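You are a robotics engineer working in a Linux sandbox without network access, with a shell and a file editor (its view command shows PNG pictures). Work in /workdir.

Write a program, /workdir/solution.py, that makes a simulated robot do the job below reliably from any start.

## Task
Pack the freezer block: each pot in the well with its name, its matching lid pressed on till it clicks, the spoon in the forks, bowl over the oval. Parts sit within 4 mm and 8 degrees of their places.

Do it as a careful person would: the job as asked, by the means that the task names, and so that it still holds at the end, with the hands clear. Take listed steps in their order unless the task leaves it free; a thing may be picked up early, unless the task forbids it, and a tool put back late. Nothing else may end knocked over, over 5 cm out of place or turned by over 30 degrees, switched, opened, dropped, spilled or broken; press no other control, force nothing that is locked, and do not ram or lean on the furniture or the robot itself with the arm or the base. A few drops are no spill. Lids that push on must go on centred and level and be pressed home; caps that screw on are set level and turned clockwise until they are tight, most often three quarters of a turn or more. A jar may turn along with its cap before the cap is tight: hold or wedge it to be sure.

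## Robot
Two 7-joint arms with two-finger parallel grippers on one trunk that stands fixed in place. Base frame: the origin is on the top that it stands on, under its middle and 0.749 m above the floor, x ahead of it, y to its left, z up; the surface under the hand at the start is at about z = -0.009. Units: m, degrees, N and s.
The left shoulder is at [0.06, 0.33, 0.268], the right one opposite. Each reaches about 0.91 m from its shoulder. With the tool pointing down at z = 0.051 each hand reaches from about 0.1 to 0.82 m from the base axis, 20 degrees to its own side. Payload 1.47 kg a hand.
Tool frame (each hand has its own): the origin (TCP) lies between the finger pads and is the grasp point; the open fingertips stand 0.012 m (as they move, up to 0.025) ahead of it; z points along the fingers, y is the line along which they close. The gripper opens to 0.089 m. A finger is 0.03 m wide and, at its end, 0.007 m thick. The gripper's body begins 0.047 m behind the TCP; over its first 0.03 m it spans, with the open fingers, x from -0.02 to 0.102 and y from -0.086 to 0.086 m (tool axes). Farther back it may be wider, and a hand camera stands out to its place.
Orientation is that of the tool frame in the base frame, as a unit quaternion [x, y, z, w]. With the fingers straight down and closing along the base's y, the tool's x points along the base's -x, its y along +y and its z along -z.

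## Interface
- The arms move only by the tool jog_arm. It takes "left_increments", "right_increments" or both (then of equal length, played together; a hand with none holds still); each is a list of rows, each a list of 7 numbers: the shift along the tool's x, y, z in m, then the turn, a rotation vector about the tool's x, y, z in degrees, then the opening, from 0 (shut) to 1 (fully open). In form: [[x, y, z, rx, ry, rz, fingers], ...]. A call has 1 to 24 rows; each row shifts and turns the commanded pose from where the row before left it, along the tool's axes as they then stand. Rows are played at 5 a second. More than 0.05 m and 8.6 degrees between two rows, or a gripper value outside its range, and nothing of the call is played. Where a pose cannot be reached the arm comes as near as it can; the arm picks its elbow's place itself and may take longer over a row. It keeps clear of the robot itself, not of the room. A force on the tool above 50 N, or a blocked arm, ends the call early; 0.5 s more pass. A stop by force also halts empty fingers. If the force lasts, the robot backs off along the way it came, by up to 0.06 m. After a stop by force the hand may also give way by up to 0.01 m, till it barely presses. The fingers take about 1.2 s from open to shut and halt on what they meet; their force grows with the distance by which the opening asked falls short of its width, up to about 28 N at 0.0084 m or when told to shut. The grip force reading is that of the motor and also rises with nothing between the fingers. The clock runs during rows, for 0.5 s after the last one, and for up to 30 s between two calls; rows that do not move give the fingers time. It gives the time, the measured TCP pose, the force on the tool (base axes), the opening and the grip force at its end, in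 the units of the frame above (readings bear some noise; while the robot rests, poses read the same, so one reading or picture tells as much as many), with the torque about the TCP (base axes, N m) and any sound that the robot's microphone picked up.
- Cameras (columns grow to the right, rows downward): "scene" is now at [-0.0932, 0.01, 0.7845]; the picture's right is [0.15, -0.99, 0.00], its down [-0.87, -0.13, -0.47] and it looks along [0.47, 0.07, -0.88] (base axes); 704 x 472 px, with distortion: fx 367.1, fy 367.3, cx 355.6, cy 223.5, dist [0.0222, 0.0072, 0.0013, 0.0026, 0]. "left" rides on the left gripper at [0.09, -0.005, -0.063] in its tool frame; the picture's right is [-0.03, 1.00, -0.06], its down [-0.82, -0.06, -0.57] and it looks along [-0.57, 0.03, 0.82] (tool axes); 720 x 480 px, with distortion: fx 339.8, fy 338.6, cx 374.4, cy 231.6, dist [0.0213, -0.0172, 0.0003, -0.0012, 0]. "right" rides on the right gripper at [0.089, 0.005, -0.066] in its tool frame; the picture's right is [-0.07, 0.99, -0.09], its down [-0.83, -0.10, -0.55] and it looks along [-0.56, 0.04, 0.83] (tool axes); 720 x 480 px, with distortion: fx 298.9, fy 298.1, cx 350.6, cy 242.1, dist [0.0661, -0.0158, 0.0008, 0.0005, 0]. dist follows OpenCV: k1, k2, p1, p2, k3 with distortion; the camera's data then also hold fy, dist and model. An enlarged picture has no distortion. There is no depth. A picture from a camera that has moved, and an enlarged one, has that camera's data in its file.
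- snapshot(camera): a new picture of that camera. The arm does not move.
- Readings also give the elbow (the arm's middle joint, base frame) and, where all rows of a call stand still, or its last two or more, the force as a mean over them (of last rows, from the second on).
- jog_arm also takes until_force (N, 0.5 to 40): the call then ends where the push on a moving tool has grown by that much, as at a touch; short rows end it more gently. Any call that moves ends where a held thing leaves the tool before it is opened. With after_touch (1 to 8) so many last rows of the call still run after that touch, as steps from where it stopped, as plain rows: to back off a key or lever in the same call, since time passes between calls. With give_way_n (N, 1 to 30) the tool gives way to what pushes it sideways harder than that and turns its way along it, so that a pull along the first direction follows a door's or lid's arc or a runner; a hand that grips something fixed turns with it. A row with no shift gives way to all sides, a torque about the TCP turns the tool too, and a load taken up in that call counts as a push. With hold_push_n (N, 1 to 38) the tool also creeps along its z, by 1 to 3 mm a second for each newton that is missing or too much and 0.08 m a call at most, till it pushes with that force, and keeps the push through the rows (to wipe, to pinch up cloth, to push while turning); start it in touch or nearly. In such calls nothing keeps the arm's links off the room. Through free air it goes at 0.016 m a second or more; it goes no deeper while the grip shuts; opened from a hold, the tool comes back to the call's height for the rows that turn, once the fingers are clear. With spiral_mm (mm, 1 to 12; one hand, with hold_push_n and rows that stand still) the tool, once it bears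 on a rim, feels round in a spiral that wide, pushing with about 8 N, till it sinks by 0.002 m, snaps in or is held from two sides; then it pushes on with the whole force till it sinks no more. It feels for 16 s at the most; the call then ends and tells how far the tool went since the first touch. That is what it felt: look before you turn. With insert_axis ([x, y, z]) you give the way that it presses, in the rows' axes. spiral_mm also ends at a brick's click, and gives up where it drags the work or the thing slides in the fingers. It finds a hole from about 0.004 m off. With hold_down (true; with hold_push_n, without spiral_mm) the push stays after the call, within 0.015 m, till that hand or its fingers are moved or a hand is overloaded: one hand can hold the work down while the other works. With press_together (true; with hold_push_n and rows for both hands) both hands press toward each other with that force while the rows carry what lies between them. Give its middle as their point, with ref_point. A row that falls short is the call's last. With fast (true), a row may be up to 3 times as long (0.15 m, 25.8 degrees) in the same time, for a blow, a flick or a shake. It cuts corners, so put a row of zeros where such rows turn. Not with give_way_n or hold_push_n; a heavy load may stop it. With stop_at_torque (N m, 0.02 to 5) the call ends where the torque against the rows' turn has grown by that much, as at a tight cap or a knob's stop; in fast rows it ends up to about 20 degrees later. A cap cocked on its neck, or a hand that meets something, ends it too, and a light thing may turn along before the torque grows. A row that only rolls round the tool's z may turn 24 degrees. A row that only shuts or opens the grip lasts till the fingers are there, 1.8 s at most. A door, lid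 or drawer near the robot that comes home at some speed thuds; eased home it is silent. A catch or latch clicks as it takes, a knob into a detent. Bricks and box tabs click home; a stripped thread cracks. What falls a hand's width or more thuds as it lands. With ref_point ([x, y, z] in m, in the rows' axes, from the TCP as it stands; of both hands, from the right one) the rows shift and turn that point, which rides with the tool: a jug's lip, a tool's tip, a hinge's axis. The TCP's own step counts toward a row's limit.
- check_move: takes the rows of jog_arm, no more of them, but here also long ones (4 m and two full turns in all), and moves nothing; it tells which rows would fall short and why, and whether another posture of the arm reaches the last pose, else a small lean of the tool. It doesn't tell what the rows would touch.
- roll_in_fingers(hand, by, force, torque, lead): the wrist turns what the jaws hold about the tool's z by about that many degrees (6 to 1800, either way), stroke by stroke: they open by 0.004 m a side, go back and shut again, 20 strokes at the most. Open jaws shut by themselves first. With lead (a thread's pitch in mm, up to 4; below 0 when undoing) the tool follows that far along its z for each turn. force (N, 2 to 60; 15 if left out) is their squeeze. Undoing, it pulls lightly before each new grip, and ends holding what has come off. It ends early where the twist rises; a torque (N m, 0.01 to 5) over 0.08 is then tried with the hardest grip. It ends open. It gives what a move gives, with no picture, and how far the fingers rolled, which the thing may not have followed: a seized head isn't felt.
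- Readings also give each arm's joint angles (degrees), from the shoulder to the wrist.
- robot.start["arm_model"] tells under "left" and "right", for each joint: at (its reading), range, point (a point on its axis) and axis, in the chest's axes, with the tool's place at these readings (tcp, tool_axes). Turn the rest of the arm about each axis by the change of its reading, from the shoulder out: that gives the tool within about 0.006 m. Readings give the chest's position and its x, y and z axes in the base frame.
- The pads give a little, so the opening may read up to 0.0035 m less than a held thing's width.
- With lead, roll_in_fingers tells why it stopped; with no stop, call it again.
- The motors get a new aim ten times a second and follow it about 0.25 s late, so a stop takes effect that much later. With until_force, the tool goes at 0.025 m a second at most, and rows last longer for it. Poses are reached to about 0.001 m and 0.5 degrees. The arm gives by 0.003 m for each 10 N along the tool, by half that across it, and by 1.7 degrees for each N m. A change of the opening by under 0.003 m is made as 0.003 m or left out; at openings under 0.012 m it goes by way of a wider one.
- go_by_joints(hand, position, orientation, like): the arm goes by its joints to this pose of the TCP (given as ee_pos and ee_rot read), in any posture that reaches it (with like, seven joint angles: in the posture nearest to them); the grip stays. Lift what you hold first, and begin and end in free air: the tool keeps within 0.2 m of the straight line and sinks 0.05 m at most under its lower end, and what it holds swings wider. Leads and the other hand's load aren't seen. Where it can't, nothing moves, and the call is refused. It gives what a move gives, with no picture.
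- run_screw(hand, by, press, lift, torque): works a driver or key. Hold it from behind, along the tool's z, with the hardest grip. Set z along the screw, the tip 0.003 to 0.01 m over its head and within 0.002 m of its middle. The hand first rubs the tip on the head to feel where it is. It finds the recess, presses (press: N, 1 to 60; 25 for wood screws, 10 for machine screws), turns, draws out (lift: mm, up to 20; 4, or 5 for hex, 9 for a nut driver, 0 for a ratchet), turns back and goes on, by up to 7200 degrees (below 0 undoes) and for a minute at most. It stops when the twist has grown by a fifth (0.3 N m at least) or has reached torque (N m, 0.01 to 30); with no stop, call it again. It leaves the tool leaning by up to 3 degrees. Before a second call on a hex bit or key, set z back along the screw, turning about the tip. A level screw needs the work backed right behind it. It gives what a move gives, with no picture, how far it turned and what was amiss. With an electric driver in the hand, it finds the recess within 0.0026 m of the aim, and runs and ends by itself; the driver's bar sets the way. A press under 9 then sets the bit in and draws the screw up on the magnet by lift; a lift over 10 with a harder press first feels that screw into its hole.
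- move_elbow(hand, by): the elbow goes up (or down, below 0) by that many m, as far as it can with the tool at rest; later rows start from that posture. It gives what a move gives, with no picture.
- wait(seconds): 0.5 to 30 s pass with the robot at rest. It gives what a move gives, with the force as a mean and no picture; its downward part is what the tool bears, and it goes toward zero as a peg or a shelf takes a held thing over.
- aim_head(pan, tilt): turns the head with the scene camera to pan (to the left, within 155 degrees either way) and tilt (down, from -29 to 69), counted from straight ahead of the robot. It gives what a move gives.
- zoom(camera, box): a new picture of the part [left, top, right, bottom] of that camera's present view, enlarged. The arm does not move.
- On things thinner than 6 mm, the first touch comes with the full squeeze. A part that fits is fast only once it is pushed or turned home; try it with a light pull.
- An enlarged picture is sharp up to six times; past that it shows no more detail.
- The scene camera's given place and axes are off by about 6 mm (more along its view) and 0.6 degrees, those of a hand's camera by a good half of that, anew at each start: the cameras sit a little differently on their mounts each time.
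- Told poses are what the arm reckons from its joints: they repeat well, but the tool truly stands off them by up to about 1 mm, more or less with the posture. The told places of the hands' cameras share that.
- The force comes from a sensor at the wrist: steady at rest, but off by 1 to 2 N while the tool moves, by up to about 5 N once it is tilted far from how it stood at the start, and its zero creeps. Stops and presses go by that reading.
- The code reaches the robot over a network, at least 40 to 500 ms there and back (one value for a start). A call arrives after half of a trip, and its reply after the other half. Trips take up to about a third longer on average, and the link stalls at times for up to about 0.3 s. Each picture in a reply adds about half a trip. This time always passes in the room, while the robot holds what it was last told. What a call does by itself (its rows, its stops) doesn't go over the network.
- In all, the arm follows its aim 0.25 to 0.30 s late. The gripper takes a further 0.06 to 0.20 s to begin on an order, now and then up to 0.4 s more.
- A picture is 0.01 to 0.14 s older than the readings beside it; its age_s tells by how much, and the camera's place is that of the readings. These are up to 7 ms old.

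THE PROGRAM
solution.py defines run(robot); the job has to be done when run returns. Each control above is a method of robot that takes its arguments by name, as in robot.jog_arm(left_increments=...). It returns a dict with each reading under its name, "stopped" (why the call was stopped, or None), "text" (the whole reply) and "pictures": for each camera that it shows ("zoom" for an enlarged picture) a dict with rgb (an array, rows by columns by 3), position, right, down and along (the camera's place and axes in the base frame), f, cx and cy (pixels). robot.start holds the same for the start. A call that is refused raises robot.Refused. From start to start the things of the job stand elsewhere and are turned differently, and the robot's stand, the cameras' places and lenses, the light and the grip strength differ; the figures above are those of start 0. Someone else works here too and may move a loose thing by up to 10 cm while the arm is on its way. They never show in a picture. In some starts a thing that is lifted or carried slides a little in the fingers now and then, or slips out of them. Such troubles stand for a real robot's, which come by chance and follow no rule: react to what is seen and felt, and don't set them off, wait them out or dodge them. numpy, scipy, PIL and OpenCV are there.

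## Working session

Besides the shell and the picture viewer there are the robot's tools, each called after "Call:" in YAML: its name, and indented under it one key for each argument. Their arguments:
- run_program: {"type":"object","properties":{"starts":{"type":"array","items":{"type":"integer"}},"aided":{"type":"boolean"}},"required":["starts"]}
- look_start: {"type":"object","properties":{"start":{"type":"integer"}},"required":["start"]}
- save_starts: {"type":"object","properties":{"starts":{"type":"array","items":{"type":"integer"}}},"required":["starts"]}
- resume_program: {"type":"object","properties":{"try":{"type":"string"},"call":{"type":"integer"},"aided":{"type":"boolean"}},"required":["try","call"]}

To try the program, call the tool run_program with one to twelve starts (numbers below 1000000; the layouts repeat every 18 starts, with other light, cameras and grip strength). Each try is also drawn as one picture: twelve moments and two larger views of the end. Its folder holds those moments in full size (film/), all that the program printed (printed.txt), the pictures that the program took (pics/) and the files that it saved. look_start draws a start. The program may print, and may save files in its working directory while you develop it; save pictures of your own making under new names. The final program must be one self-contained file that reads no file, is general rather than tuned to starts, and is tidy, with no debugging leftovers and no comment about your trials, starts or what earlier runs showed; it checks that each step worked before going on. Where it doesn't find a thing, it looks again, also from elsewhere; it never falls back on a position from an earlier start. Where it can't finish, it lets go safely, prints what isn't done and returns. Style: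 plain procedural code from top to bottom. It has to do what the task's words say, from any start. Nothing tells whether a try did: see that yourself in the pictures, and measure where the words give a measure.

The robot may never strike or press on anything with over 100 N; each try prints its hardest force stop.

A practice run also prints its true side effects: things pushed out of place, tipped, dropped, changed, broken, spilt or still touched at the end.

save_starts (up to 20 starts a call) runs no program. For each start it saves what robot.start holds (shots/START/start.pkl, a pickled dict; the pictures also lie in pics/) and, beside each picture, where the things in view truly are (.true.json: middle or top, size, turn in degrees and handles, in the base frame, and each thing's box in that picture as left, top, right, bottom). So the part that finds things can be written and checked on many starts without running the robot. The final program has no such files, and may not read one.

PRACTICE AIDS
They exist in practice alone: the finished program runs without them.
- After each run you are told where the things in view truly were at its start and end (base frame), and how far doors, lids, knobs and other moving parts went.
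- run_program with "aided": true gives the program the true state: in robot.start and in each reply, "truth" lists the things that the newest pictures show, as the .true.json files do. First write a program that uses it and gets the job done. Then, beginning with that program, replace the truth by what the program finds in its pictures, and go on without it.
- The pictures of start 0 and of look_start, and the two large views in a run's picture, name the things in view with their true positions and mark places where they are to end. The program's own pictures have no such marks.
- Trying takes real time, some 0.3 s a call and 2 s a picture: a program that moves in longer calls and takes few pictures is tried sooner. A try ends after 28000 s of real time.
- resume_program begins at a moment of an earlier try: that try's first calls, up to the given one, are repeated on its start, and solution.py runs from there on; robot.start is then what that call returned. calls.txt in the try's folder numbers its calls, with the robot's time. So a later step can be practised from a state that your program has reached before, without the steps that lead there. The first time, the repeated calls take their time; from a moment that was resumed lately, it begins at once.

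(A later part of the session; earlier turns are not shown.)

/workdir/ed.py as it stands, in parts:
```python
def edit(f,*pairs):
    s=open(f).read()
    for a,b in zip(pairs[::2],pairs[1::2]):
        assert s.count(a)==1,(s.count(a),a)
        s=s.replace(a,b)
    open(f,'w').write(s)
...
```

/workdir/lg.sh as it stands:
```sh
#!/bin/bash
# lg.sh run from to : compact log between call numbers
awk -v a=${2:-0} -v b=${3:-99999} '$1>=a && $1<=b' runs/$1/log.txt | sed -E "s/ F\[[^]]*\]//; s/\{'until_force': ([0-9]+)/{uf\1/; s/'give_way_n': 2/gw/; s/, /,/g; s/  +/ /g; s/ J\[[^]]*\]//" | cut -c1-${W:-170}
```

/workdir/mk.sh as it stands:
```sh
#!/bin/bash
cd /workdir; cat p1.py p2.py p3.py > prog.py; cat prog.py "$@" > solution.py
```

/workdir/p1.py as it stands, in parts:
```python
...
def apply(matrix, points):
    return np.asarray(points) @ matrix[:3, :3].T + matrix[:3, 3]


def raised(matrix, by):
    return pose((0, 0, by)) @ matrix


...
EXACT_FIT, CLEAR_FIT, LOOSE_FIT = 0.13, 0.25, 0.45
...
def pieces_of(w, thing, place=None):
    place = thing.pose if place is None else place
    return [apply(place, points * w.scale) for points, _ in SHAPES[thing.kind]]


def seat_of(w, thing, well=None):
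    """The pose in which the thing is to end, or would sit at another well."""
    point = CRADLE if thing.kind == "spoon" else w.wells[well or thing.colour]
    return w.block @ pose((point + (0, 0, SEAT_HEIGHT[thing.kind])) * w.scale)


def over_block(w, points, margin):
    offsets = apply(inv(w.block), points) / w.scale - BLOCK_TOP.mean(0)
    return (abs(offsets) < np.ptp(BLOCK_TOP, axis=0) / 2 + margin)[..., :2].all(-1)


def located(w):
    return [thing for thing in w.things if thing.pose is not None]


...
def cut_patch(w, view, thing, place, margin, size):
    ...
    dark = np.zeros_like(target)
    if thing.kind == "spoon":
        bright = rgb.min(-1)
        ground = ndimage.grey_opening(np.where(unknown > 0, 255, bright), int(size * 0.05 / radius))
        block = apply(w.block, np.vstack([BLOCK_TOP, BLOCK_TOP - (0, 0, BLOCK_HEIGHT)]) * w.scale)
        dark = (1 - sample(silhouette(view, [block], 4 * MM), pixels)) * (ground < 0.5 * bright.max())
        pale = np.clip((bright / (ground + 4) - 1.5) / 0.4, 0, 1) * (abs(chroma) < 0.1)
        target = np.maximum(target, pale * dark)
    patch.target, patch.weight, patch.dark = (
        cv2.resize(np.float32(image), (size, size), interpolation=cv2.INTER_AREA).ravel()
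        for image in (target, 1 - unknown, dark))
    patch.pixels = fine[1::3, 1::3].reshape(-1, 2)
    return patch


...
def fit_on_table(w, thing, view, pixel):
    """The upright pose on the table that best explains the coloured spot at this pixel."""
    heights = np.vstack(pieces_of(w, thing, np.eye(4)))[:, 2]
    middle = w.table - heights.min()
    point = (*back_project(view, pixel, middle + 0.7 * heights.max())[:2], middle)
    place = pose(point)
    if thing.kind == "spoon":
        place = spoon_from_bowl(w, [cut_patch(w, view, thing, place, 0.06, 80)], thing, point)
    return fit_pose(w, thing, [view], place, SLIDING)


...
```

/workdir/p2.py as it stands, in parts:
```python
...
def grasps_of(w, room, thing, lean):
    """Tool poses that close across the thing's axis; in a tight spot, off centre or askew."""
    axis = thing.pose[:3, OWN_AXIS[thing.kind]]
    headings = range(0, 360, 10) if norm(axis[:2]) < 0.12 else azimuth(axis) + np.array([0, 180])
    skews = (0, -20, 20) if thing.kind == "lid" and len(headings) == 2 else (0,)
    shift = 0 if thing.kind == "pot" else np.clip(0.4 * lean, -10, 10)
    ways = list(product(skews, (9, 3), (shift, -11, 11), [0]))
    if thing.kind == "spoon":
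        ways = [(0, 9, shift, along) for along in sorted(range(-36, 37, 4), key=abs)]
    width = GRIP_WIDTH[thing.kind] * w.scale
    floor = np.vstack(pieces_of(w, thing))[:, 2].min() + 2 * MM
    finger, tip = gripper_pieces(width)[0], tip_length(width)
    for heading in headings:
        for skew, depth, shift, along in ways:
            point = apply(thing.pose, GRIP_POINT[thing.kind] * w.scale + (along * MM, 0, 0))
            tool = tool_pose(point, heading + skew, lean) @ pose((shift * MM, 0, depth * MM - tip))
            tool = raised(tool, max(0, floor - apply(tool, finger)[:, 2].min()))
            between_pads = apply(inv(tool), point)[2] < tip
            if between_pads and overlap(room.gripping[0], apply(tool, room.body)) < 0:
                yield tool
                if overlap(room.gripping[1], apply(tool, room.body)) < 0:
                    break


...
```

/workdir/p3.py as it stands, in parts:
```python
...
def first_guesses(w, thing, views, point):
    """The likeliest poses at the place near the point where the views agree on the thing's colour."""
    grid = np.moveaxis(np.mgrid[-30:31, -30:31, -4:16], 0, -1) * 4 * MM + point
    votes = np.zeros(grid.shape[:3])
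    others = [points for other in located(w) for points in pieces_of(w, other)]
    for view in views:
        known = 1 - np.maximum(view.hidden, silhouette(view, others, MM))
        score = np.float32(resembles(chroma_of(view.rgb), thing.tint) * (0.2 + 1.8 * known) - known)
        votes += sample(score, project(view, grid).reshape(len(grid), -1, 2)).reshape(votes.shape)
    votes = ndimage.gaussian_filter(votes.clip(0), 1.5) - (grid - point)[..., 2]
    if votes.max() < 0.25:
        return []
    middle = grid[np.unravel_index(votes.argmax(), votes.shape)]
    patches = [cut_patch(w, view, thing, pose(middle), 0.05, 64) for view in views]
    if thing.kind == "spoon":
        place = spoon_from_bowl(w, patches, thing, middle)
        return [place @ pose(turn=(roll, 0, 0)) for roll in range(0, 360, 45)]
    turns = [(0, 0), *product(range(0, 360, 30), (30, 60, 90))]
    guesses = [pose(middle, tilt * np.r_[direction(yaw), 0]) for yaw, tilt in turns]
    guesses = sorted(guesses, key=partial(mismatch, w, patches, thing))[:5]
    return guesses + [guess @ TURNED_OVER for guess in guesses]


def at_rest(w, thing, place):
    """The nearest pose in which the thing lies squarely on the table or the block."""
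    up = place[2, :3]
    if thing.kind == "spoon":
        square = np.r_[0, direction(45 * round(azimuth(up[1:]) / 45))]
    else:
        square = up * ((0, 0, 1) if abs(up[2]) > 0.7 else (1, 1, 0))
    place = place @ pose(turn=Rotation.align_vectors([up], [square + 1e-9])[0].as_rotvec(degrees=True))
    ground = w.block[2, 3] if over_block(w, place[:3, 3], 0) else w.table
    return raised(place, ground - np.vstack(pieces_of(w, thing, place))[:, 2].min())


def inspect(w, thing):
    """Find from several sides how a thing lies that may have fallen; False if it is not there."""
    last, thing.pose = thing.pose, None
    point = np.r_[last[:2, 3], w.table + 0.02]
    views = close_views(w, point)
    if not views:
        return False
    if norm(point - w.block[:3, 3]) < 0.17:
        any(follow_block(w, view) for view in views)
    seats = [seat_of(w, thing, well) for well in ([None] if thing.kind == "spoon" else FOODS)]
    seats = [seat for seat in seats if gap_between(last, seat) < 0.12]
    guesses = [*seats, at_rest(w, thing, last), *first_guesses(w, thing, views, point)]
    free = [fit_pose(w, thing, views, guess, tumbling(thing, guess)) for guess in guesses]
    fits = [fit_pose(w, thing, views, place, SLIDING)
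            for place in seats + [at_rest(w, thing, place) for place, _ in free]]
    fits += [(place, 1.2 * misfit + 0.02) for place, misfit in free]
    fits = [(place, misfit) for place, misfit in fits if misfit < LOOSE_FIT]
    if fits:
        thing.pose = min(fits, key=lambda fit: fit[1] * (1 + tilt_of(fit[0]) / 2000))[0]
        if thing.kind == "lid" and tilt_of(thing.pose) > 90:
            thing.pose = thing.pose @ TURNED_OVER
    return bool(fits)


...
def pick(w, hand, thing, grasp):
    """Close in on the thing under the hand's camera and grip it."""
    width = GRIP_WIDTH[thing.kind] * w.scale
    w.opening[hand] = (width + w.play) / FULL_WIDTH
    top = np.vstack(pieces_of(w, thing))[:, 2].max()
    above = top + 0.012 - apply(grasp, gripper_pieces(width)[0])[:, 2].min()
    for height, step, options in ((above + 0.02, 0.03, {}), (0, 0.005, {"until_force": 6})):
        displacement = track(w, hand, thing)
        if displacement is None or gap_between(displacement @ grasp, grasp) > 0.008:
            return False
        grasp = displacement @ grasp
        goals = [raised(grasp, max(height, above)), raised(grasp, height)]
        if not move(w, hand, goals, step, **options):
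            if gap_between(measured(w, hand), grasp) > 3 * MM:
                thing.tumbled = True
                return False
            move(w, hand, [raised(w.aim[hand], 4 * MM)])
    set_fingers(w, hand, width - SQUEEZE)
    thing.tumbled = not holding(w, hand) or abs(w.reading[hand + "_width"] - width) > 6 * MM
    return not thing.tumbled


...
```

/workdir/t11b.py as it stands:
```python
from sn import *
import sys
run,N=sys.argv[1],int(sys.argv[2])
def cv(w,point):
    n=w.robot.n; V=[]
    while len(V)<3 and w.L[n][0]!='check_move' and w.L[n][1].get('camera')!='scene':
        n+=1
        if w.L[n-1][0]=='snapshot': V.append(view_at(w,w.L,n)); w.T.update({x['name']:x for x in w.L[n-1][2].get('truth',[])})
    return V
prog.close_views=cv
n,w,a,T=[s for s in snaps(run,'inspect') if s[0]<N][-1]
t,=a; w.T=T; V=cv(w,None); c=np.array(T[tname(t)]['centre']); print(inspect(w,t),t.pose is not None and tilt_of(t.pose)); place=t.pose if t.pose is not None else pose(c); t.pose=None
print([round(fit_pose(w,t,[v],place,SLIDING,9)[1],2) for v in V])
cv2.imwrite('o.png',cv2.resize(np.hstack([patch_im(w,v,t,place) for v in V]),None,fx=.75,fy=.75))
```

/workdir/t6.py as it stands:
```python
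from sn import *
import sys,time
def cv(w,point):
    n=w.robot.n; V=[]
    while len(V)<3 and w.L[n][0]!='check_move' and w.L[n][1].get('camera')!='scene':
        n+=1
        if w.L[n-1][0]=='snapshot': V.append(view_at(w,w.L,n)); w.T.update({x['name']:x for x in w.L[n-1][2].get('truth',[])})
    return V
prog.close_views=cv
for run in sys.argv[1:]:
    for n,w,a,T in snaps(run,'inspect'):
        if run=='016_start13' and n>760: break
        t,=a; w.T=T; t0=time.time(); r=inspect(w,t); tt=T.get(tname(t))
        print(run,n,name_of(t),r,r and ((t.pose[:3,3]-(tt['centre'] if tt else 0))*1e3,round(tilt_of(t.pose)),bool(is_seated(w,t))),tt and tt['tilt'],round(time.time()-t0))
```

Call:
run_program:
  starts: [14,15,16,17,40,43]
  aided: true

```text
start 14: the program ran to its end; ended at 1812 s after 899 calls; force stops 0; side effects: none; picture: runs/030_start14/film.png
truly, at the start (base frame, m): freezer block middle [0.391, -0.058, 0.011], turned -75.0 degrees; carrot pot middle [0.155, 0.178, 0.016], turned 113.0 degrees; pea pot middle [0.449, 0.148, 0.016], turned 98.0 degrees; beetroot pot middle [0.259, 0.359, 0.016], turned 136.0 degrees; pumpkin pot middle [0.302, 0.145, 0.016], turned -116.0 degrees; tomato pot middle [0.599, 0.174, 0.016], turned 98.0 degrees; lentil pot middle [0.425, 0.211, 0.016], turned -30.0 degrees; weaning spoon middle [0.528, -0.445, 0.0], turned -80.0 degrees; orange pot lid middle [0.291, -0.266, -0.001], turned 6.0 degrees; green pot lid middle [0.613, -0.24, -0.001], turned -129.0 degrees; purple pot lid middle [0.546, -0.029, -0.001], turned 10.0 degrees; yellow pot lid middle [0.183, -0.138, -0.001], turned -142.0 degrees; red pot lid middle [0.372, -0.504, -0.001], turned 175.0 degrees; brown pot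 lid middle [0.431, -0.307, -0.001], turned 113.0 degrees
truly, at the end (base frame, m): freezer block middle [0.391, -0.058, 0.011], turned -75.0 degrees; carrot pot middle [0.433, 0.037, 0.024], turned 103.0 degrees; pea pot middle [0.453, -0.041, 0.024], turned 3.0 degrees; beetroot pot middle [0.474, -0.12, 0.024], turned 75.0 degrees; pumpkin pot middle [0.352, 0.016, 0.024], turned -116.0 degrees; tomato pot middle [0.372, -0.062, 0.024], turned 71.0 degrees; lentil pot middle [0.393, -0.142, 0.024], turned -66.0 degrees; weaning spoon middle [0.308, -0.079, 0.024], turned -75.0 degrees; orange pot lid middle [0.433, 0.037, 0.048], turned 78.0 degrees; green pot lid middle [0.453, -0.041, 0.048], turned -70.0 degrees; purple pot lid middle [0.474, -0.12, 0.048], turned 9.0 degrees; yellow pot lid middle [0.352, 0.016, 0.048], turned -56.0 degrees; red pot lid middle [0.372, -0.062, 0.048], turned 161.0 degrees; brown pot lid middle [0.393, -0.142, 0.048], turned 132.0 degrees
The freezer block is packed.
calls 898 cpu 203

start 15: the program ran to its end; ended at 1746 s after 1073 calls; force stops 0; side effects: none; picture: runs/030_start15/film.png
truly, at the start (base frame, m): freezer block middle [0.276, 0.13, 0.016], turned -179.0 degrees; carrot pot middle [0.482, 0.208, 0.02], turned -81.0 degrees; pea pot middle [0.083, 0.087, 0.02], turned -18.0 degrees; beetroot pot middle [0.511, 0.307, 0.02], turned 113.0 degrees; pumpkin pot middle [0.331, 0.393, 0.02], turned -11.0 degrees; lentil pot middle [0.429, -0.018, 0.02], turned -55.0 degrees; weaning spoon middle [0.388, -0.276, 0.005], turned 26.0 degrees; orange pot lid middle [0.431, -0.115, 0.004], turned -163.0 degrees; green pot lid middle [0.127, -0.026, 0.004], turned -101.0 degrees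; purple pot lid middle [0.223, -0.36, 0.004], turned -127.0 degrees; yellow pot lid middle [0.283, -0.016, 0.004], turned -83.0 degrees; red pot lid middle [0.113, -0.227, 0.004], turned -118.0 degrees; brown pot lid middle [0.197, -0.267, 0.004], turned -31.0 degrees; desk calendar middle [0.556, 0.559, 0.068], turned -93.0 degrees
truly, at the end (base frame, m): freezer block middle [0.276, 0.131, 0.016], turned -180.0 degrees; carrot pot middle [0.353, 0.072, 0.028], turned -91.0 degrees; pea pot middle [0.278, 0.072, 0.028], turned -43.0 degrees; beetroot pot middle [0.202, 0.071, 0.028], turned -76.0 degrees; pumpkin pot middle [0.353, 0.15, 0.028], turned -49.0 degrees; tomato pot middle [0.276, 0.15, 0.028], turned 122.0 degrees; lentil pot middle [0.201, 0.148, 0.028], turned -21.0 degrees; weaning spoon middle [0.277, 0.21, 0.028], turned -180.0 degrees; orange pot lid middle [0.353, 0.072, 0.05], turned -161.0 degrees; green pot lid middle [0.278, 0.072, 0.05], turned -93.0 degrees; purple pot lid middle [0.202, 0.071, 0.05], turned -156.0 degrees; yellow pot lid middle [0.353, 0.15, 0.05], turned -133.0 degrees; red pot lid middle [0.276, 0.15, 0.05], turned -140.0 degrees; brown pot lid middle [0.201, 0.148, 0.05], turned 72.0 degrees
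The freezer block is packed.
calls 1070 cpu 236

start 16: the program ran to its end; ended at 2338 s after 1350 calls; force stops 0; side effects: none; picture: runs/030_start16/film.png
truly, at the start (base frame, m): freezer block middle [0.361, -0.074, 0.018], turned -86.0 degrees; carrot pot middle [0.585, 0.056, 0.022], turned 18.0 degrees; pea pot middle [0.206, 0.105, 0.022], turned -105.0 degrees; beetroot pot middle [0.319, 0.16, 0.022], turned 169.0 degrees; pumpkin pot middle [0.536, -0.045, 0.022], turned -17.0 degrees; tomato pot middle [0.216, -0.088, 0.022], turned 153.0 degrees; lentil pot middle [0.367, 0.313, 0.022], turned -60.0 degrees; weaning spoon middle [0.512, -0.442, 0.006], turned 74.0 degrees; orange pot lid middle [0.358, -0.527, 0.005], turned -179.0 degrees; green pot lid middle [0.179, -0.241, 0.005], turned -110.0 degrees; yellow pot lid middle [0.392, -0.364, 0.005], turned -153.0 degrees; red pot lid middle [0.537, -0.116, 0.005], turned -70.0 degrees; brown pot lid middle [0.544, -0.23, 0.005], turned 174.0 degrees; desk calendar middle [0.637, 0.439, 0.059], turned -45.0 degrees
truly, at the end (base frame, m): freezer block middle [0.362, -0.076, 0.018], turned -86.0 degrees; carrot pot middle [0.42, 0.009, 0.03], turned 5.0 degrees; pea pot middle [0.425, -0.072, 0.03], turned -127.0 degrees; beetroot pot middle [0.431, -0.152, 0.03], turned 100.0 degrees; pumpkin pot middle [0.336, 0.003, 0.03], turned -11.0 degrees; tomato pot middle [0.343, -0.077, 0.03], turned 162.0 degrees; lentil pot middle [0.348, -0.158, 0.03], turned -137.0 degrees; weaning spoon middle [0.277, -0.081, 0.033], turned -86.0 degrees; orange pot lid middle [0.42, 0.009, 0.054], turned -78.0 degrees; green pot lid middle [0.425, -0.072, 0.054], turned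 158.0 degrees; purple pot lid middle [0.431, -0.152, 0.054], turned 131.0 degrees; yellow pot lid middle [0.336, 0.003, 0.054], turned 21.0 degrees; red pot lid middle [0.343, -0.077, 0.054], turned -61.0 degrees; brown pot lid middle [0.348, -0.158, 0.054], turned 175.0 degrees
Not done: spoon
calls 1350 cpu 385

start 17: the program ran to its end; ended at 1687 s after 842 calls; force stops 0; side effects: none; picture: runs/030_start17/film.png
truly, at the start (base frame, m): freezer block middle [0.384, 0.01, 0.011], turned -85.0 degrees; carrot pot middle [0.572, -0.05, 0.016], turned -115.0 degrees; pea pot middle [0.073, 0.229, 0.016], turned 156.0 degrees; beetroot pot middle [0.218, -0.084, 0.016], turned 154.0 degrees; pumpkin pot middle [0.318, 0.381, 0.016], turned 162.0 degrees; tomato pot middle [0.46, 0.271, 0.016], turned -4.0 degrees; lentil pot middle [0.23, 0.245, 0.016], turned -172.0 degrees; weaning spoon middle [0.399, -0.243, -0.001], turned 81.0 degrees; orange pot lid middle [0.295, -0.217, -0.002], turned -157.0 degrees; green pot lid middle [0.612, -0.134, -0.002], turned 99.0 degrees; purple pot lid middle [0.388, -0.468, -0.002], turned -93.0 degrees; yellow pot lid middle [0.592, -0.23, -0.002], turned -156.0 degrees; red pot lid middle [0.14, 0.033, -0.002], turned 105.0 degrees; brown pot lid middle [0.139, -0.251, -0.002], turned -97.0 degrees
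truly, at the end (base frame, m): freezer block middle [0.384, 0.01, 0.011], turned -85.0 degrees; carrot pot middle [0.444, 0.102, 0.025], turned -156.0 degrees; pea pot middle [0.45, 0.016, 0.025], turned -173.0 degrees; beetroot pot middle [0.458, -0.071, 0.025], turned -171.0 degrees; pumpkin pot middle [0.356, 0.095, 0.025], turned 115.0 degrees; tomato pot middle [0.362, 0.007, 0.025], turned -94.0 degrees; lentil pot middle [0.37, -0.077, 0.025], turned 179.0 degrees; weaning spoon middle [0.294, 0.003, 0.025], turned -85.0 degrees; orange pot lid middle [0.444, 0.102, 0.049], turned -80.0 degrees; green pot lid middle [0.45, 0.016, 0.049], turned 44.0 degrees; purple pot lid middle [0.458, -0.071, 0.049], turned 59.0 degrees; yellow pot lid middle [0.356, 0.095, 0.049], turned -110.0 degrees; red pot lid middle [0.362, 0.007, 0.049], turned -180.0 degrees; brown pot lid middle [0.37, -0.077, 0.049], turned -128.0 degrees
The freezer block is packed.
calls 841 cpu 173

start 40: the program ran to its end; ended at 1372 s after 830 calls; force stops 0; side effects: none; picture: runs/030_start40/film.png
truly, at the start (base frame, m): freezer block middle [0.219, 0.026, 0.012], turned -81.0 degrees; carrot pot middle [0.599, 0.12, 0.017], turned -132.0 degrees; pea pot middle [0.435, 0.384, 0.017], turned -1.0 degrees; beetroot pot middle [0.586, 0.275, 0.017], turned -36.0 degrees; pumpkin pot middle [0.231, 0.374, 0.017], turned -6.0 degrees; tomato pot middle [0.157, 0.249, 0.017], turned -44.0 degrees; lentil pot middle [0.306, 0.227, 0.017], turned 140.0 degrees; weaning spoon middle [0.321, -0.427, 0.0], turned -10.0 degrees; orange pot lid middle [0.487, -0.166, -0.001], turned -77.0 degrees; green pot lid middle [0.4, -0.172, -0.001], turned 141.0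 degrees; purple pot lid middle [0.389, 0.256, -0.001], turned 45.0 degrees; yellow pot lid middle [0.25, -0.285, -0.001], turned -166.0 degrees; red pot lid middle [0.595, 0.009, -0.001], turned 45.0 degrees; brown pot lid middle [0.395, -0.038, -0.001], turned 115.0 degrees
truly, at the end (base frame, m): freezer block middle [0.219, 0.026, 0.012], turned -81.0 degrees; carrot pot middle [0.27, 0.127, 0.034], turned -167.0 degrees; pea pot middle [0.285, 0.037, 0.026], turned -44.0 degrees; beetroot pot middle [0.299, -0.048, 0.026], turned -25.0 degrees; pumpkin pot middle [0.185, 0.109, 0.026], turned -55.0 degrees; tomato pot middle [0.198, 0.022, 0.026], turned -58.0 degrees; lentil pot middle [0.212, -0.062, 0.026], turned 158.0 degrees; weaning spoon middle [0.13, 0.011, 0.026], turned -82.0 degrees; orange pot lid middle [0.487, -0.166, -0.001], turned -77.0 degrees; green pot lid middle [0.285, 0.037, 0.051], turned 70.0 degrees; purple pot lid middle [0.299, -0.048, 0.051], turned 43.0 degrees; yellow pot lid middle [0.185, 0.109, 0.051], turned 174.0 degrees; red pot lid middle [0.198, 0.022, 0.051], turned -92.0 degrees; brown pot lid middle [0.212, -0.062, 0.051], turned 176.0 degrees
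Not done: carrot pot, carrot lid
calls 830 cpu 189

start 43: the program ran to its end; ended at 2062 s after 1124 calls; force stops 0; side effects: none; picture: runs/030_start43/film.png
truly, at the start (base frame, m): freezer block middle [0.266, -0.197, 0.011], turned 147.0 degrees; carrot pot middle [0.221, 0.063, 0.015], turned -51.0 degrees; pea pot middle [0.469, 0.074, 0.015], turned 152.0 degrees; beetroot pot middle [0.153, 0.033, 0.015], turned 145.0 degrees; pumpkin pot middle [0.381, -0.009, 0.015], turned 56.0 degrees; tomato pot middle [0.221, 0.19, 0.015], turned -75.0 degrees; lentil pot middle [0.409, 0.187, 0.015], turned 11.0 degrees; weaning spoon middle [0.518, -0.581, -0.001], turned 127.0 degrees; orange pot lid middle [0.379, -0.642, -0.002], turned -101.0 degrees; green pot lid middle [0.473, -0.148, -0.002], turned 58.0 degrees; purple pot lid middle [0.568, -0.283, -0.002], turned -104.0 degrees; red pot lid middle [0.396, -0.463, -0.002], turned 94.0 degrees; brown pot lid middle [0.61, -0.431, -0.002], turned -168.0 degrees
truly, at the end (base frame, m): freezer block middle [0.266, -0.198, 0.011], turned 147.0 degrees; carrot pot middle [0.299, -0.294, 0.023], turned -118.0 degrees; pea pot middle [0.234, -0.249, 0.023], turned 124.0 degrees; beetroot pot middle [0.167, -0.206, 0.023], turned 160.0 degrees; pumpkin pot middle [0.344, -0.226, 0.023], turned 6.0 degrees; tomato pot middle [0.278, -0.181, 0.023], turned -107.0 degrees; lentil pot middle [0.212, -0.138, 0.023], turned 12.0 degrees; weaning spoon middle [0.313, -0.128, 0.023], turned 147.0 degrees; orange pot lid middle [0.299, -0.294, 0.046], turned -44.0 degrees; green pot lid middle [0.234, -0.249, 0.046], turned 116.0 degrees; purple pot lid middle [0.167, -0.206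, 0.046], turned 139.0 degrees; yellow pot lid middle [0.344, -0.226, 0.046], turned 86.0 degrees; red pot lid middle [0.278, -0.181, 0.046], turned -174.0 degrees; brown pot lid middle [0.212, -0.138, 0.046], turned -49.0 degrees
The freezer block is packed.
calls 1123 cpu 234
```

```bash
cd /workdir; python3 story.py $(ls runs | grep ^030) | awk 'length>85 || /==/ || /FAIL/' | cut -c1-380; W=170 ./lg.sh 030_start40 140 215 | grep -v "block\|survey" | tail -20
```

```text
== 030_start14
PACKED carrot pot | REFUSED@172 SWING@172 Pr10 DROP36@184 i@193:0/0 Pl0 SLIP i@212:0/0
PACKED pumpkin lid | Pl0 DROP20@699 i@708:0/180 i@716:0/180 t-8.9 HANDOVER_right_left_True@742
PACKED lentil lid | Pr0 DROP55@771 i@780:0/180 i@787:0/180 t-9.0 HANDOVER_right_left_True@813
PACKED spoon [307.8, | Pr0 DROP20@848 i@859:0/0 NOPLAN NOPLAN t-0.8 DRAG_left_spoon_[254.0,@866 i@876:0/0 Pr0
== 030_start15
PACKED lentil pot | Pr0 DROP34@362 i@371:26/47E NOPLAN NOPLAN t32.9 DRAG_right_lentil_pot@378 i@388:57/58 Pl45 DRIFT@401 DRIFT@404 DRIFT@406
PACKED tomato lid | REFUSED@488 SWING@488 REFUSED@488 SWING@488 Pr-27 DROP45@501 i@510:52/53 Pr45 i@537:0/0 t0.0 Pr0
PACKED pumpkin lid | Pl0 pickF Pr0 DROP16@727 i@737:0/180 i@744:0/180 t-7.4 HANDOVER_left_right_True@773 SLIP i@786:0/0 t0.0 Pl0
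PACKED lentil lid | Pl-10 DROP71@831 i@842:0/180 i@849:0/180 t-8.0 HANDOVER_right_left_True@874
PACKED spoon [275.8, | Pr0 DROP35@906 i@917:169/169 Pl10 i@942:90/90 i@949:90/90 NOPLAN NOPLAN t-0.7 DRAG_left_spoon_[392.4,@956 i@965:90/90 NOPLAN Pl-10 pickF i@980:90/90 NOPLAN NOPLAN t-2.8 DRAG_left_spoon_[410.1,@987 i@997:90/97 Pl-10 iFAIL@1024 i@1046:1/0 Pl0
== 030_start16
PACKED pea lid | Pl-20 DROP13@379 i@389:30/148 i@396:30/148 Pr-20 i@423:0/180 t-8.3 HANDOVER_right_left_True@454
PACKED beetroot lid | Pr-27 SLIP DROP54@623 i@632:0/0 i@639:0/0 tinf Pr-10 i@661:0/0 t-0.5 Pr-10
PACKED pumpkin lid | Pr0 DROP16@707 i@717:0/180 i@724:0/180 t-8.5 HANDOVER_left_right_True@751
FAILED spoon [278.5, | Pr0 DROP35@834 i@845:0/0 NOPLAN NOPLAN t-2.3 DRAG_left_spoon_[298.6,@852 i@861:0/0 NOPLAN Pr32 Pr0 SWING@929 i@950:90/90 Pr0 pickF i@962:90/90 Pr0 pickF i@974:90/90 Pr0 pickF i@986:90/90 Pl0 pickF i@996:90/90E Pr0 pickF i@1008:90/90 Pl0 pickF i@1018:90/90 Pl-27 pickF i@1028:90/90 Pl-27 pickF i@1038:90/90 Pr-27 pickF i@1052:90/90E Pr-27 pickF
FAILED spoon [278.7, | i@1068:90/90E Pr32 pickF i@1080:90/90 Pl-27 pickF i@1090:90/90E Pl0 pickF i@1100:90/90 Pr32 pickF i@1112:90/90 Pr-27 pickF i@1126:90/90 Pr32 pickF i@1138:90/90 Pr-27 pickF i@1152:90/90 Pl-27 pickF i@1162:90/90 Pr32 pickF Pr32 pickF i@1186:90/90 Pr0 pickF i@1198:90/90 Pr32 pickF i@1210:90/90 Pl-27 pickF i@1220:90/90 Pl0 pickF
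FAILED spoon ? | i@1239:90/90 Pr-27 pickF i@1253:90/90 Pr32 pickF i@1265:90/90 Pr0 pickF i@1277:90/90 Pr32 pickF i@1289:90/90 Pl0 pickF iFAIL@1299 SWING@1335
== 030_start17
PACKED beetroot lid | Pr0 DROP54@541 i@550:0/180 i@557:0/180 t-9.6 HANDOVER_right_left_True@582
PACKED spoon [293.6, | Pr0 DROP35@777 i@788:0/0 NOPLAN Pr45 pickF i@805:0/0 NOPLAN Pr0 Pr0
== 030_start40
PACKED pea pot | Pl0 DROP8@69 iFAIL@78 i@95:57/56 Pl45
FAILED carrot pot | Pl0 DROP24@168 i@178:149/54E NOPLAN NOPLAN tinf DRAG_None_carrot_pot@178
PACKED beetroot pot | Pl0 DROP80@191 iFAIL@200 i@216:87/87 Pl70
PACKED pea lid | Pl0 DROP33@342 i@351:0/180 i@358:0/180 t-9.5 HANDOVER_left_right_True@384
PACKED tomato lid | Pr0 DROP68@412 i@421:0/180 i@428:0/180 t-8.0 HANDOVER_right_left_True@453
PACKED pumpkin lid | Pl0 DROP8@562 i@573:46/47 Pr-27 pickF i@588:46/47 Pr-27 i@613:0/0 t-0.7 Pr0
PACKED lentil lid | Pl0 DROP33@661 i@670:0/180 i@677:0/180 t-9.9 HANDOVER_left_right_True@702
PACKED spoon [129.6, | Pr0 DROP24@735 i@748:90/90 NOPLAN Pl-27 pickF i@765:90/90 Pl-27 pickF i@785:90/90 NOPLAN Pr0 pickF i@800:0/0 Pl-20
FAILED carrot pot | NOPLAN NOPLAN tinf DRAG_None_carrot_pot@826
FAILED carrot pot | NOPLAN NOPLAN tinf DRAG_None_carrot_pot@828
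== 030_start43
PACKED beetroot pot | Pr-20 DROP67@235 i@255:90/87 REFUSED@262 SWING@262 i@272:90/87 Pr20 i@298:0/0 Pr-20
PACKED lentil pot | Pr0 DROP53@397 i@410:90/87 i@422:90/87 Pr0 i@445:90/87 Pr0 i@468:87/87 Pl-27 i@500:0/0 Pr-10
PACKED carrot lid | Pr-10 DROP41@714 i@723:0/180 i@730:0/180 t-9.3 HANDOVER_right_left_True@758
PACKED beetroot lid | Pr-20 DROP37@793 i@811:40/42 Pr-27 SLIP i@840:45/47 i@851:45/47 Pl-20 i@879:0/0 t-1.2 Pr-20
PACKED pumpkin lid | Pr-20 DROP7@925 i@934:0/180 i@941:0/180 t-9.2 HANDOVER_right_left_True@969
160 217s track carrot pot [598.2,119.8,16.6] tilt 0.0 err [-0.8,-0.2,-0.4] truetilt 0 0.05
162 219s track carrot pot [597.7,120.3,16.6] tilt 0.0 err [-1.3,0.3,-0.4] truetilt 0 0.05
163 222s move True {uf6} left [597.4,120.3,45.7] w66.3 off [-0.3,0.0,0.2]
164 224s pick True left [597.5,120.2,46.0] w53.6
168 230s SPOILT carrot pot 24
178 246s INSPECT True carrot pot [273.8,122.6,-3.1] tilt 149.5 TUMBLED err [9.8,1.6,-37.1] truetilt 54 0.72
178 246s PLAN carrot pot None
178 246s PLAN carrot pot None
178 246s touch 0 None inf
178 246s DRAG None carrot pot [273.8,122.6,-3.1] tilt 149.5 err [9.8,1.6,-37.1] truetilt 54
178 246s FAILED carrot pot [273.8,122.6,-3.1] tilt 149.5 err [9.8,1.6,-37.1] truetilt 54
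182 263s PLAN beetroot pot ('left',[-5.73,0.53,0.05,-4.27,0.0,0.0,0.0])
183 263s track beetroot pot [584.8,274.8,16.6] tilt 0.0 err [-1.2,-0.2,-0.4] truetilt 0 0.05
185 264s track beetroot pot [583.9,274.9,16.6] tilt 0.0 err [-2.1,-0.1,-0.4] truetilt 0 0.04
186 268s move True {uf6} left [584.0,275.1,45.6] w66.8 off [0.1,0.2,0.1]
187 269s pick True left [584.1,275.0,45.6] w53.6
191 275s SPOILT beetroot pot 80
200 289s INSPECT False beetroot pot ? 1.0
209 294s sight scene [('lid',[0.57,0.8],0.38,12,0.16),('lid',[-0.08,0.74],0.27,14,0.19),('lid',[0.25,0.83],0.51,12,0.18),('lid',[0.2,0.83],0.49,13,0.18),('lid',[0.55,0.78
209 294s walls [ 4. -86. 94.] [0.8 0.58 0.85]
```

```bash
cd /workdir && W=170 ./lg.sh 030_start16 861 990 | grep -v "block\|survey" | head -62; W=170 ./lg.sh 030_start40 748 792 | grep -v "block\|survey"
```

```text
861 1448s INSPECT True spoon [303.4,-101.5,30.7] tilt 0.0 TUMBLED err [2.4,-0.5,0.7] truetilt 0 yawerr 2.5 0.45
861 1448s PLAN spoon None
864 1459s PLAN spoon ('right',[17.0,0.26,0.06,75.55,0.0,32.0,-0.0])
865 1459s track spoon [303.7,-102.0,30.7] tilt 0.0 err [2.7,-1.0,0.7] truetilt 0 yawerr 2.4 0.31
867 1461s track spoon [302.4,-101.4,30.7] tilt 0.0 err [1.4,-0.4,0.7] truetilt 0 yawerr 1.5 0.22
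868 1465s move True {uf6} right [302.1,-122.3,55.4] w19.1 off [-0.8,0.5,-0.4]
869 1467s pick True right [302.1,-122.3,55.5] w14.1
873 1472s held [4.4,0.8,32.1] change [0.0,0.0,0.0] 0.0 spoon [158.9,-78.4,19.9] tilt 0.2 err [-2.1,1.6,-2.1] truetilt 89 yawerr 0.1 0.57
874 1474s move False {uf4} right [177.0,-88.1,31.4] w14.1 off [0.6,-0.2,10.2]
879 1481s PLAN spoon ('right',[63.24,0.27,0.03,90.87,0.0,0.0,0.0])
880 1481s track spoon [161.9,-81.4,6.4] tilt 0.0 err [0.9,-1.4,-2.6] truetilt 90 yawerr 0.1 0.28
882 1483s track spoon [162.8,-81.7,6.4] tilt 0.0 err [1.8,-1.7,-2.6] truetilt 90 yawerr 0.0 0.32
883 1486s move True {uf6} right [185.8,-92.4,28.8] w26.0 off [0.2,0.3,0.1]
884 1488s pick True right [185.8,-92.5,28.7] w14.1
888 1491s held [25.4,-0.3,22.3] change [0.0,0.0,0.0] 0.0 spoon [277.6,-82.3,57.2] tilt 0.3 err [-0.4,-2.3,-2.8] truetilt 90 yawerr 0.0 0.57
889 1492s move True {uf8} right [279.5,-107.8,70.0] w14.1 off [-0.3,0.2,-0.1]
890 1496s move False {uf9,gw} right [279.5,-108.3,53.2] w14.1 off [-0.2,-0.3,5.2]
890 1496s insert True off seat [-0.3,-0.3,0.2]
893 1498s looks False [0.6,-7.6,0.0] spoon [277.5,-82.4,30.7] tilt 0.0 err [-0.5,-2.4,-2.3] truetilt 90 yawerr -0.0 0.79
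897 1502s looks False [2.4,-2.0,0.0] spoon [277.2,-82.4,30.7] tilt 0.0 err [-0.8,-2.4,-2.3] truetilt 90 yawerr -0.0 0.87
899 1502s looks False [-1.9,-1.5,0.0] spoon [277.5,-81.4,30.7] tilt 0.0 err [-0.5,-1.4,-2.3] truetilt 90 yawerr -0.0 0.54
901 1502s looks False [-0.3,1.9,0.0] spoon [278.6,-82.5,30.7] tilt 0.0 err [0.6,-2.5,-2.3] truetilt 90 yawerr -0.0 0.51
905 1508s looks False [-0.7,0.8,0.0] spoon [278.3,-82.8,30.7] tilt 0.0 err [0.3,-2.8,-2.3] truetilt 90 yawerr -0.0 0.5
911 1515s looks False [0.1,0.4,0.0] spoon [278.2,-83.3,30.7] tilt 0.0 err [0.2,-3.3,-2.3] truetilt 90 yawerr -0.0 0.52
926 1533s looks False [0.0,0.0,0.0] spoon [279.0,-82.5,30.7] tilt 0.0 err [1.0,-2.5,-2.3] truetilt 90 yawerr -0.0 1.0
929 1538s SWING FAILED [120.0,0.24,0.6,0.0,0.0,22.0,0.0] left [392.1,330.9,600.2] w88.8
950 1568s INSPECT True spoon [278.3,-82.9,35.7] tilt 90.0 TUMBLED err [0.3,-2.9,2.7] truetilt 90 yawerr -1.4 0.55
953 1581s PLAN spoon ('right',[44.57,0.32,0.05,48.0,0.0,0.0,0.0])
954 1581s track spoon [278.3,-82.9,35.7] tilt 90.0 TUMBLED err [0.3,-2.9,2.7] truetilt 90 yawerr -1.4 0.51
954 1581s pick False right [286.2,-107.7,159.6] w27.3
962 1594s INSPECT True spoon [278.3,-82.8,35.7] tilt 90.0 TUMBLED err [0.3,-2.8,2.7] truetilt 90 yawerr -1.5 0.56
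965 1608s PLAN spoon ('right',[44.58,0.32,0.05,47.93,0.0,0.0,0.0])
966 1608s track spoon [278.3,-82.8,35.7] tilt 90.0 TUMBLED err [0.3,-2.8,2.7] truetilt 90 yawerr -1.5 0.53
966 1608s pick False right [285.8,-107.4,160.0] w27.3
974 1621s INSPECT True spoon [278.2,-82.9,35.7] tilt 90.0 TUMBLED err [0.2,-2.9,2.7] truetilt 90 yawerr -1.6 0.56
977 1633s PLAN spoon ('right',[44.59,0.32,0.05,47.83,0.0,0.0,0.0])
978 1633s track spoon [278.2,-82.9,35.7] tilt 90.0 TUMBLED err [0.2,-2.9,2.7] truetilt 90 yawerr -1.6 0.56
978 1633s pick False right [284.9,-107.8,159.0] w27.3
986 1647s INSPECT True spoon [278.4,-83.0,35.7] tilt 90.0 TUMBLED err [0.4,-3.0,2.7] truetilt 90 yawerr -1.3 0.55
988 1657s PLAN spoon ('left',[-62.74,0.49,0.05,-24.61,0.0,0.0,0.0])
989 1657s track spoon [278.4,-83.0,35.7] tilt 90.0 TUMBLED err [0.4,-3.0,2.7] truetilt 90 yawerr -1.3 0.5
989 1657s pick False left [285.3,-107.7,159.4] w88.8
748 1225s INSPECT True spoon [157.6,1.6,30.7] tilt 90.0 TUMBLED err [-0.4,-0.4,1.7] truetilt 90 yawerr -0.7 0.42
748 1225s PLAN spoon None
750 1233s PLAN spoon ('left',[-75.44,0.49,0.05,-7.24,-0.0,-27.0,-0.0])
751 1233s track spoon [157.1,0.8,30.7] tilt 90.0 err [-0.9,-1.2,1.7] truetilt 90 yawerr -0.8 0.2
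753 1235s track spoon [157.9,0.5,30.7] tilt 90.0 err [-0.1,-1.5,1.7] truetilt 90 yawerr -0.1 0.28
754 1238s move False {uf6} left [169.4,-31.9,62.7] w20.3 off [0.4,0.0,13.0]
754 1238s pick False left [169.4,-31.9,62.7] w20.3
765 1254s INSPECT True spoon [158.3,1.4,30.7] tilt 90.0 TUMBLED err [0.3,0.4,1.7] truetilt 90 yawerr -1.2 0.38
770 1267s PLAN spoon ('left',[-75.51,0.49,0.05,-7.66,0.0,-27.0,-0.0])
771 1267s track spoon [157.7,0.5,30.7] tilt 90.0 err [-0.3,-0.5,1.7] truetilt 90 yawerr -1.1 0.21
773 1269s track spoon [158.5,0.5,30.7] tilt 90.0 err [0.5,-0.5,1.7] truetilt 90 yawerr -0.2 0.3
774 1273s move False {uf6} left [169.7,-31.1,61.3] w27.3 off [0.2,0.8,11.6]
774 1273s pick False left [169.7,-31.1,61.3] w27.3
785 1289s INSPECT True spoon [159.4,1.3,30.7] tilt 90.0 TUMBLED err [-0.6,0.3,1.7] truetilt 90 yawerr -1.5 0.37
785 1289s PLAN spoon None
787 1298s PLAN spoon ('right',[70.59,0.33,0.05,26.89,0.0,0.0,0.0])
788 1298s track spoon [160.1,1.2,30.7] tilt 90.0 err [0.1,0.2,1.7] truetilt 90 yawerr -0.5 0.14
790 1300s track spoon [159.6,0.8,30.7] tilt 90.0 err [-0.4,-0.2,1.7] truetilt 90 yawerr -0.7 0.11
791 1303s move False {uf6} right [169.7,-20.1,61.2] w20.0 off [0.3,1.1,14.3]
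791 1303s pick False right [169.7,-20.1,61.2] w20.0
```

```bash
cd /workdir && export OMP_NUM_THREADS=1 OPENBLAS_NUM_THREADS=1; cat > v4.sh <<'EOF'
#!/bin/bash
i=0; for a in "$@"; do i=$((i+1)); python3 t11b.py $a; cp o.png o$i.png; done; python3 -c "
import cv2,numpy as np
I=[cv2.imread(f'o{i+1}.png') for i in range($i)]
cv2.imwrite('o.png',np.vstack([np.pad(i,((0,0),(0,1152-i.shape[1]),(0,0))) for i in I]))"
EOF
chmod +x v4.sh; sed -i 's/patch_im(w,v,t,place)/patch_im(w,v,t,place,96)/; s/round(fit_pose(w,t,\[v\],place,SLIDING,9)\[1\],2)/round(float(fit_pose(w,t,[v],place,SLIDING,9)[1]),2)/' t11b.py; ./v4.sh "030_start16 861" "030_start16 950" "030_start40 748" "030_start40 178" "030_start40 78"
```

```text
True 0.0
[0.28, 0.2, 0.24]
True 89.99999994270422
[0.64, 0.31, 0.29]
True 89.99999994270422
[0.19, 0.14, 0.19]
True 149.4762887443286
[0.4, 0.35, 0.21]
False False
[0.65, 0.63, 0.53]
```

View /workdir/o.png

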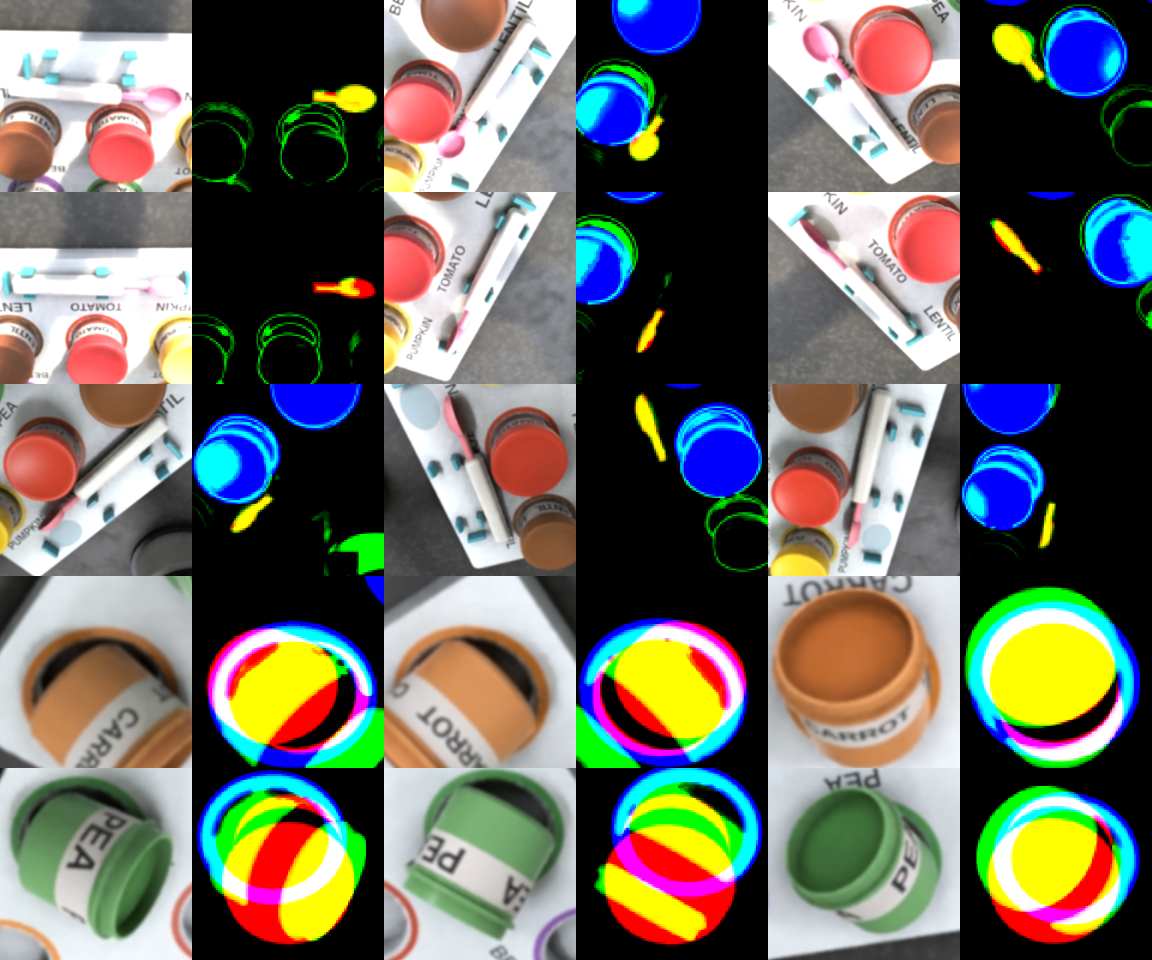

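```bash
cd /workdir && export OMP_NUM_THREADS=1 OPENBLAS_NUM_THREADS=1 && cat > e1.py <<'EOF'
from ed import *
edit('p1.py','''    patch.target, patch.weight, patch.dark = (
        cv2.resize(np.float32(image), (size, size), interpolation=cv2.INTER_AREA).ravel()
        for image in (target, 1 - unknown, dark))''','''    bleached = (rgb.min(-1) > 225) * (1 - target)
    patch.target, patch.weight, patch.dark = (
        cv2.resize(np.float32(image), (size, size), interpolation=cv2.INTER_AREA).ravel()
        for image in (target, (1 - unknown) * (1 - 0.65 * bleached), dark))''')
edit('p3.py','''    votes = ndimage.gaussian_filter(votes.clip(0), 1.5) - (grid - point)[..., 2]
    if votes.max() < 0.25:
        return []
''','''    votes = ndimage.gaussian_filter(votes.clip(0) ** 2, 1.5 if thing.kind == "spoon" else 4)
    votes -= (grid - point)[..., 2]
    if votes.max() < 0.2:
        return []
''','''    ground = w.block[2, 3] if over_block(w, place[:3, 3], 0) else w.table
    return raised(place, ground - np.vstack(pieces_of(w, thing, place))[:, 2].min())
''','''    return raised(place, ground_under(w, place) - heights_of(w, thing, place).min())
''','''    fits = [(place, misfit) for place, misfit in fits if misfit < LOOSE_FIT]
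''','''    fits = [(place, misfit) for place, misfit in fits
            if misfit < LOOSE_FIT and place[2, 3] > ground_under(w, place)]
''','''    top = np.vstack(pieces_of(w, thing))[:, 2].max()
    above = top + 0.012 - apply(''','''    above = heights_of(w, thing).max() + 0.012 - apply(''')
edit('p1.py','''def seat_of(''','''def heights_of(w, thing, place=None):
    return np.vstack(pieces_of(w, thing, place))[:, 2]


def seat_of(''','''def located(''','''def ground_under(w, place):
    return w.block[2, 3] if over_block(w, place[:3, 3], 0) else w.table


def located(''','''np.vstack(pieces_of(w, thing, np.eye(4)))[:, 2]''','heights_of(w, thing, np.eye(4))')
edit('p2.py','np.vstack(pieces_of(w, thing))[:, 2].min()','heights_of(w, thing).min()','np.vstack(pieces_of(w, thing, place))[:, 2].min()','heights_of(w, thing, place).min()')
EOF
python3 e1.py && ./mk.sh dev.py; cat > ti.sh <<'EOF'
#!/bin/bash
export OMP_NUM_THREADS=1 OPENBLAS_NUM_THREADS=1
ls runs | grep -E "$1" | xargs -P2 -I{} sh -c 'python3 t6.py {} > /tmp/ti_{}.txt 2>&1'
for r in $(ls runs | grep -E "$1"); do cat /tmp/ti_$r.txt; done | python3 -c "
import sys,re
n=0
for l in sys.stdin:
    m=re.search(r'array\(\[(.*)\]\), (\d+), \w+\) (\d+)',l); n+=1
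    if not m: print(' '.join(l.split()[:3]),end='; '); continue
    e=max(abs(float(x)) for x in m[1].split(',')); a,b=int(m[2]),int(m[3])
    if 'lid' in l: b=min(b,180-b)
    if e>3.3 or abs(a-b)>8: print('\n',l.strip())
print(n)"
EOF
chmod +x ti.sh; sed -i "s/if run=='016_start13' and n>760: break/if n>{'016_start13':760,'030_start16':980}.get(run,1e9): break/" t6.py; time ./ti.sh '^030|^028'
```

```text
Still running in the background as job /tmp/bash_jobs.1000/f7e87da04080 (pid 9147).
```

```bash
cat /tmp/bash_jobs.1000/f7e87da04080/stdout | cut -c1-900; grep -h " 178 \| 78 \| 200 " /tmp/ti_030_start40.txt
```

```text
028_start36 108 pea; 028_start36 835 spoon; 028_start36 849 spoon; 028_start36 865 spoon; 028_start36 1026 spoon; 028_start36 1040 spoon; 
 028_start36 1056 spoon True (array([169.92, 837.13,   9.84]), 90, False) 49 6
028_start36 1094 spoon; 028_start36 1108 spoon; 028_start36 1125 spoon; 
 028_start38 710 pumpkin lid True (array([ 4.93,  2.18, -7.46]), 0, False) 163 3

 028_start45 99 pea pot True (array([-1.04,  1.07, -1.75]), 72, False) 87 7

 028_start45 178 carrot pot True (array([ 0.44,  1.24, -2.47]), 74, False) 87 6
028_start45 472 tomato; 028_start45 490 tomato; 028_start45 507 tomato; 028_start45 524 tomato; 028_start45 935 tomato; 028_start45 952 tomato; 028_start45 965 tomato; 028_start45 978 tomato; 028_start45 993 tomato; 028_start45 1010 tomato; 028_start45 1027 tomato; 028_start45 1043 tomato; 030_start15 363 lentil; 030_start15 1012 spoon; 
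 030_start16 835 spoon True (array([ 3.31, -0.42,  0.7 ]), 0, False) 0 5
030_start40 70 pea; 030_start40 169 carrot; 030_start40 192 beetroot; 
 030_start43 190 carrot pot True (array([-4.36, -1.56,  0.43]), 90, False) 87 6

 030_start43 236 beetroot pot True (array([ -0.29,  -2.51, -16.87]), 31, False) 87 6

 030_start43 534 pea lid True (array([-1.09,  0.32, -2.91]), 27, False) 0 6
295
```

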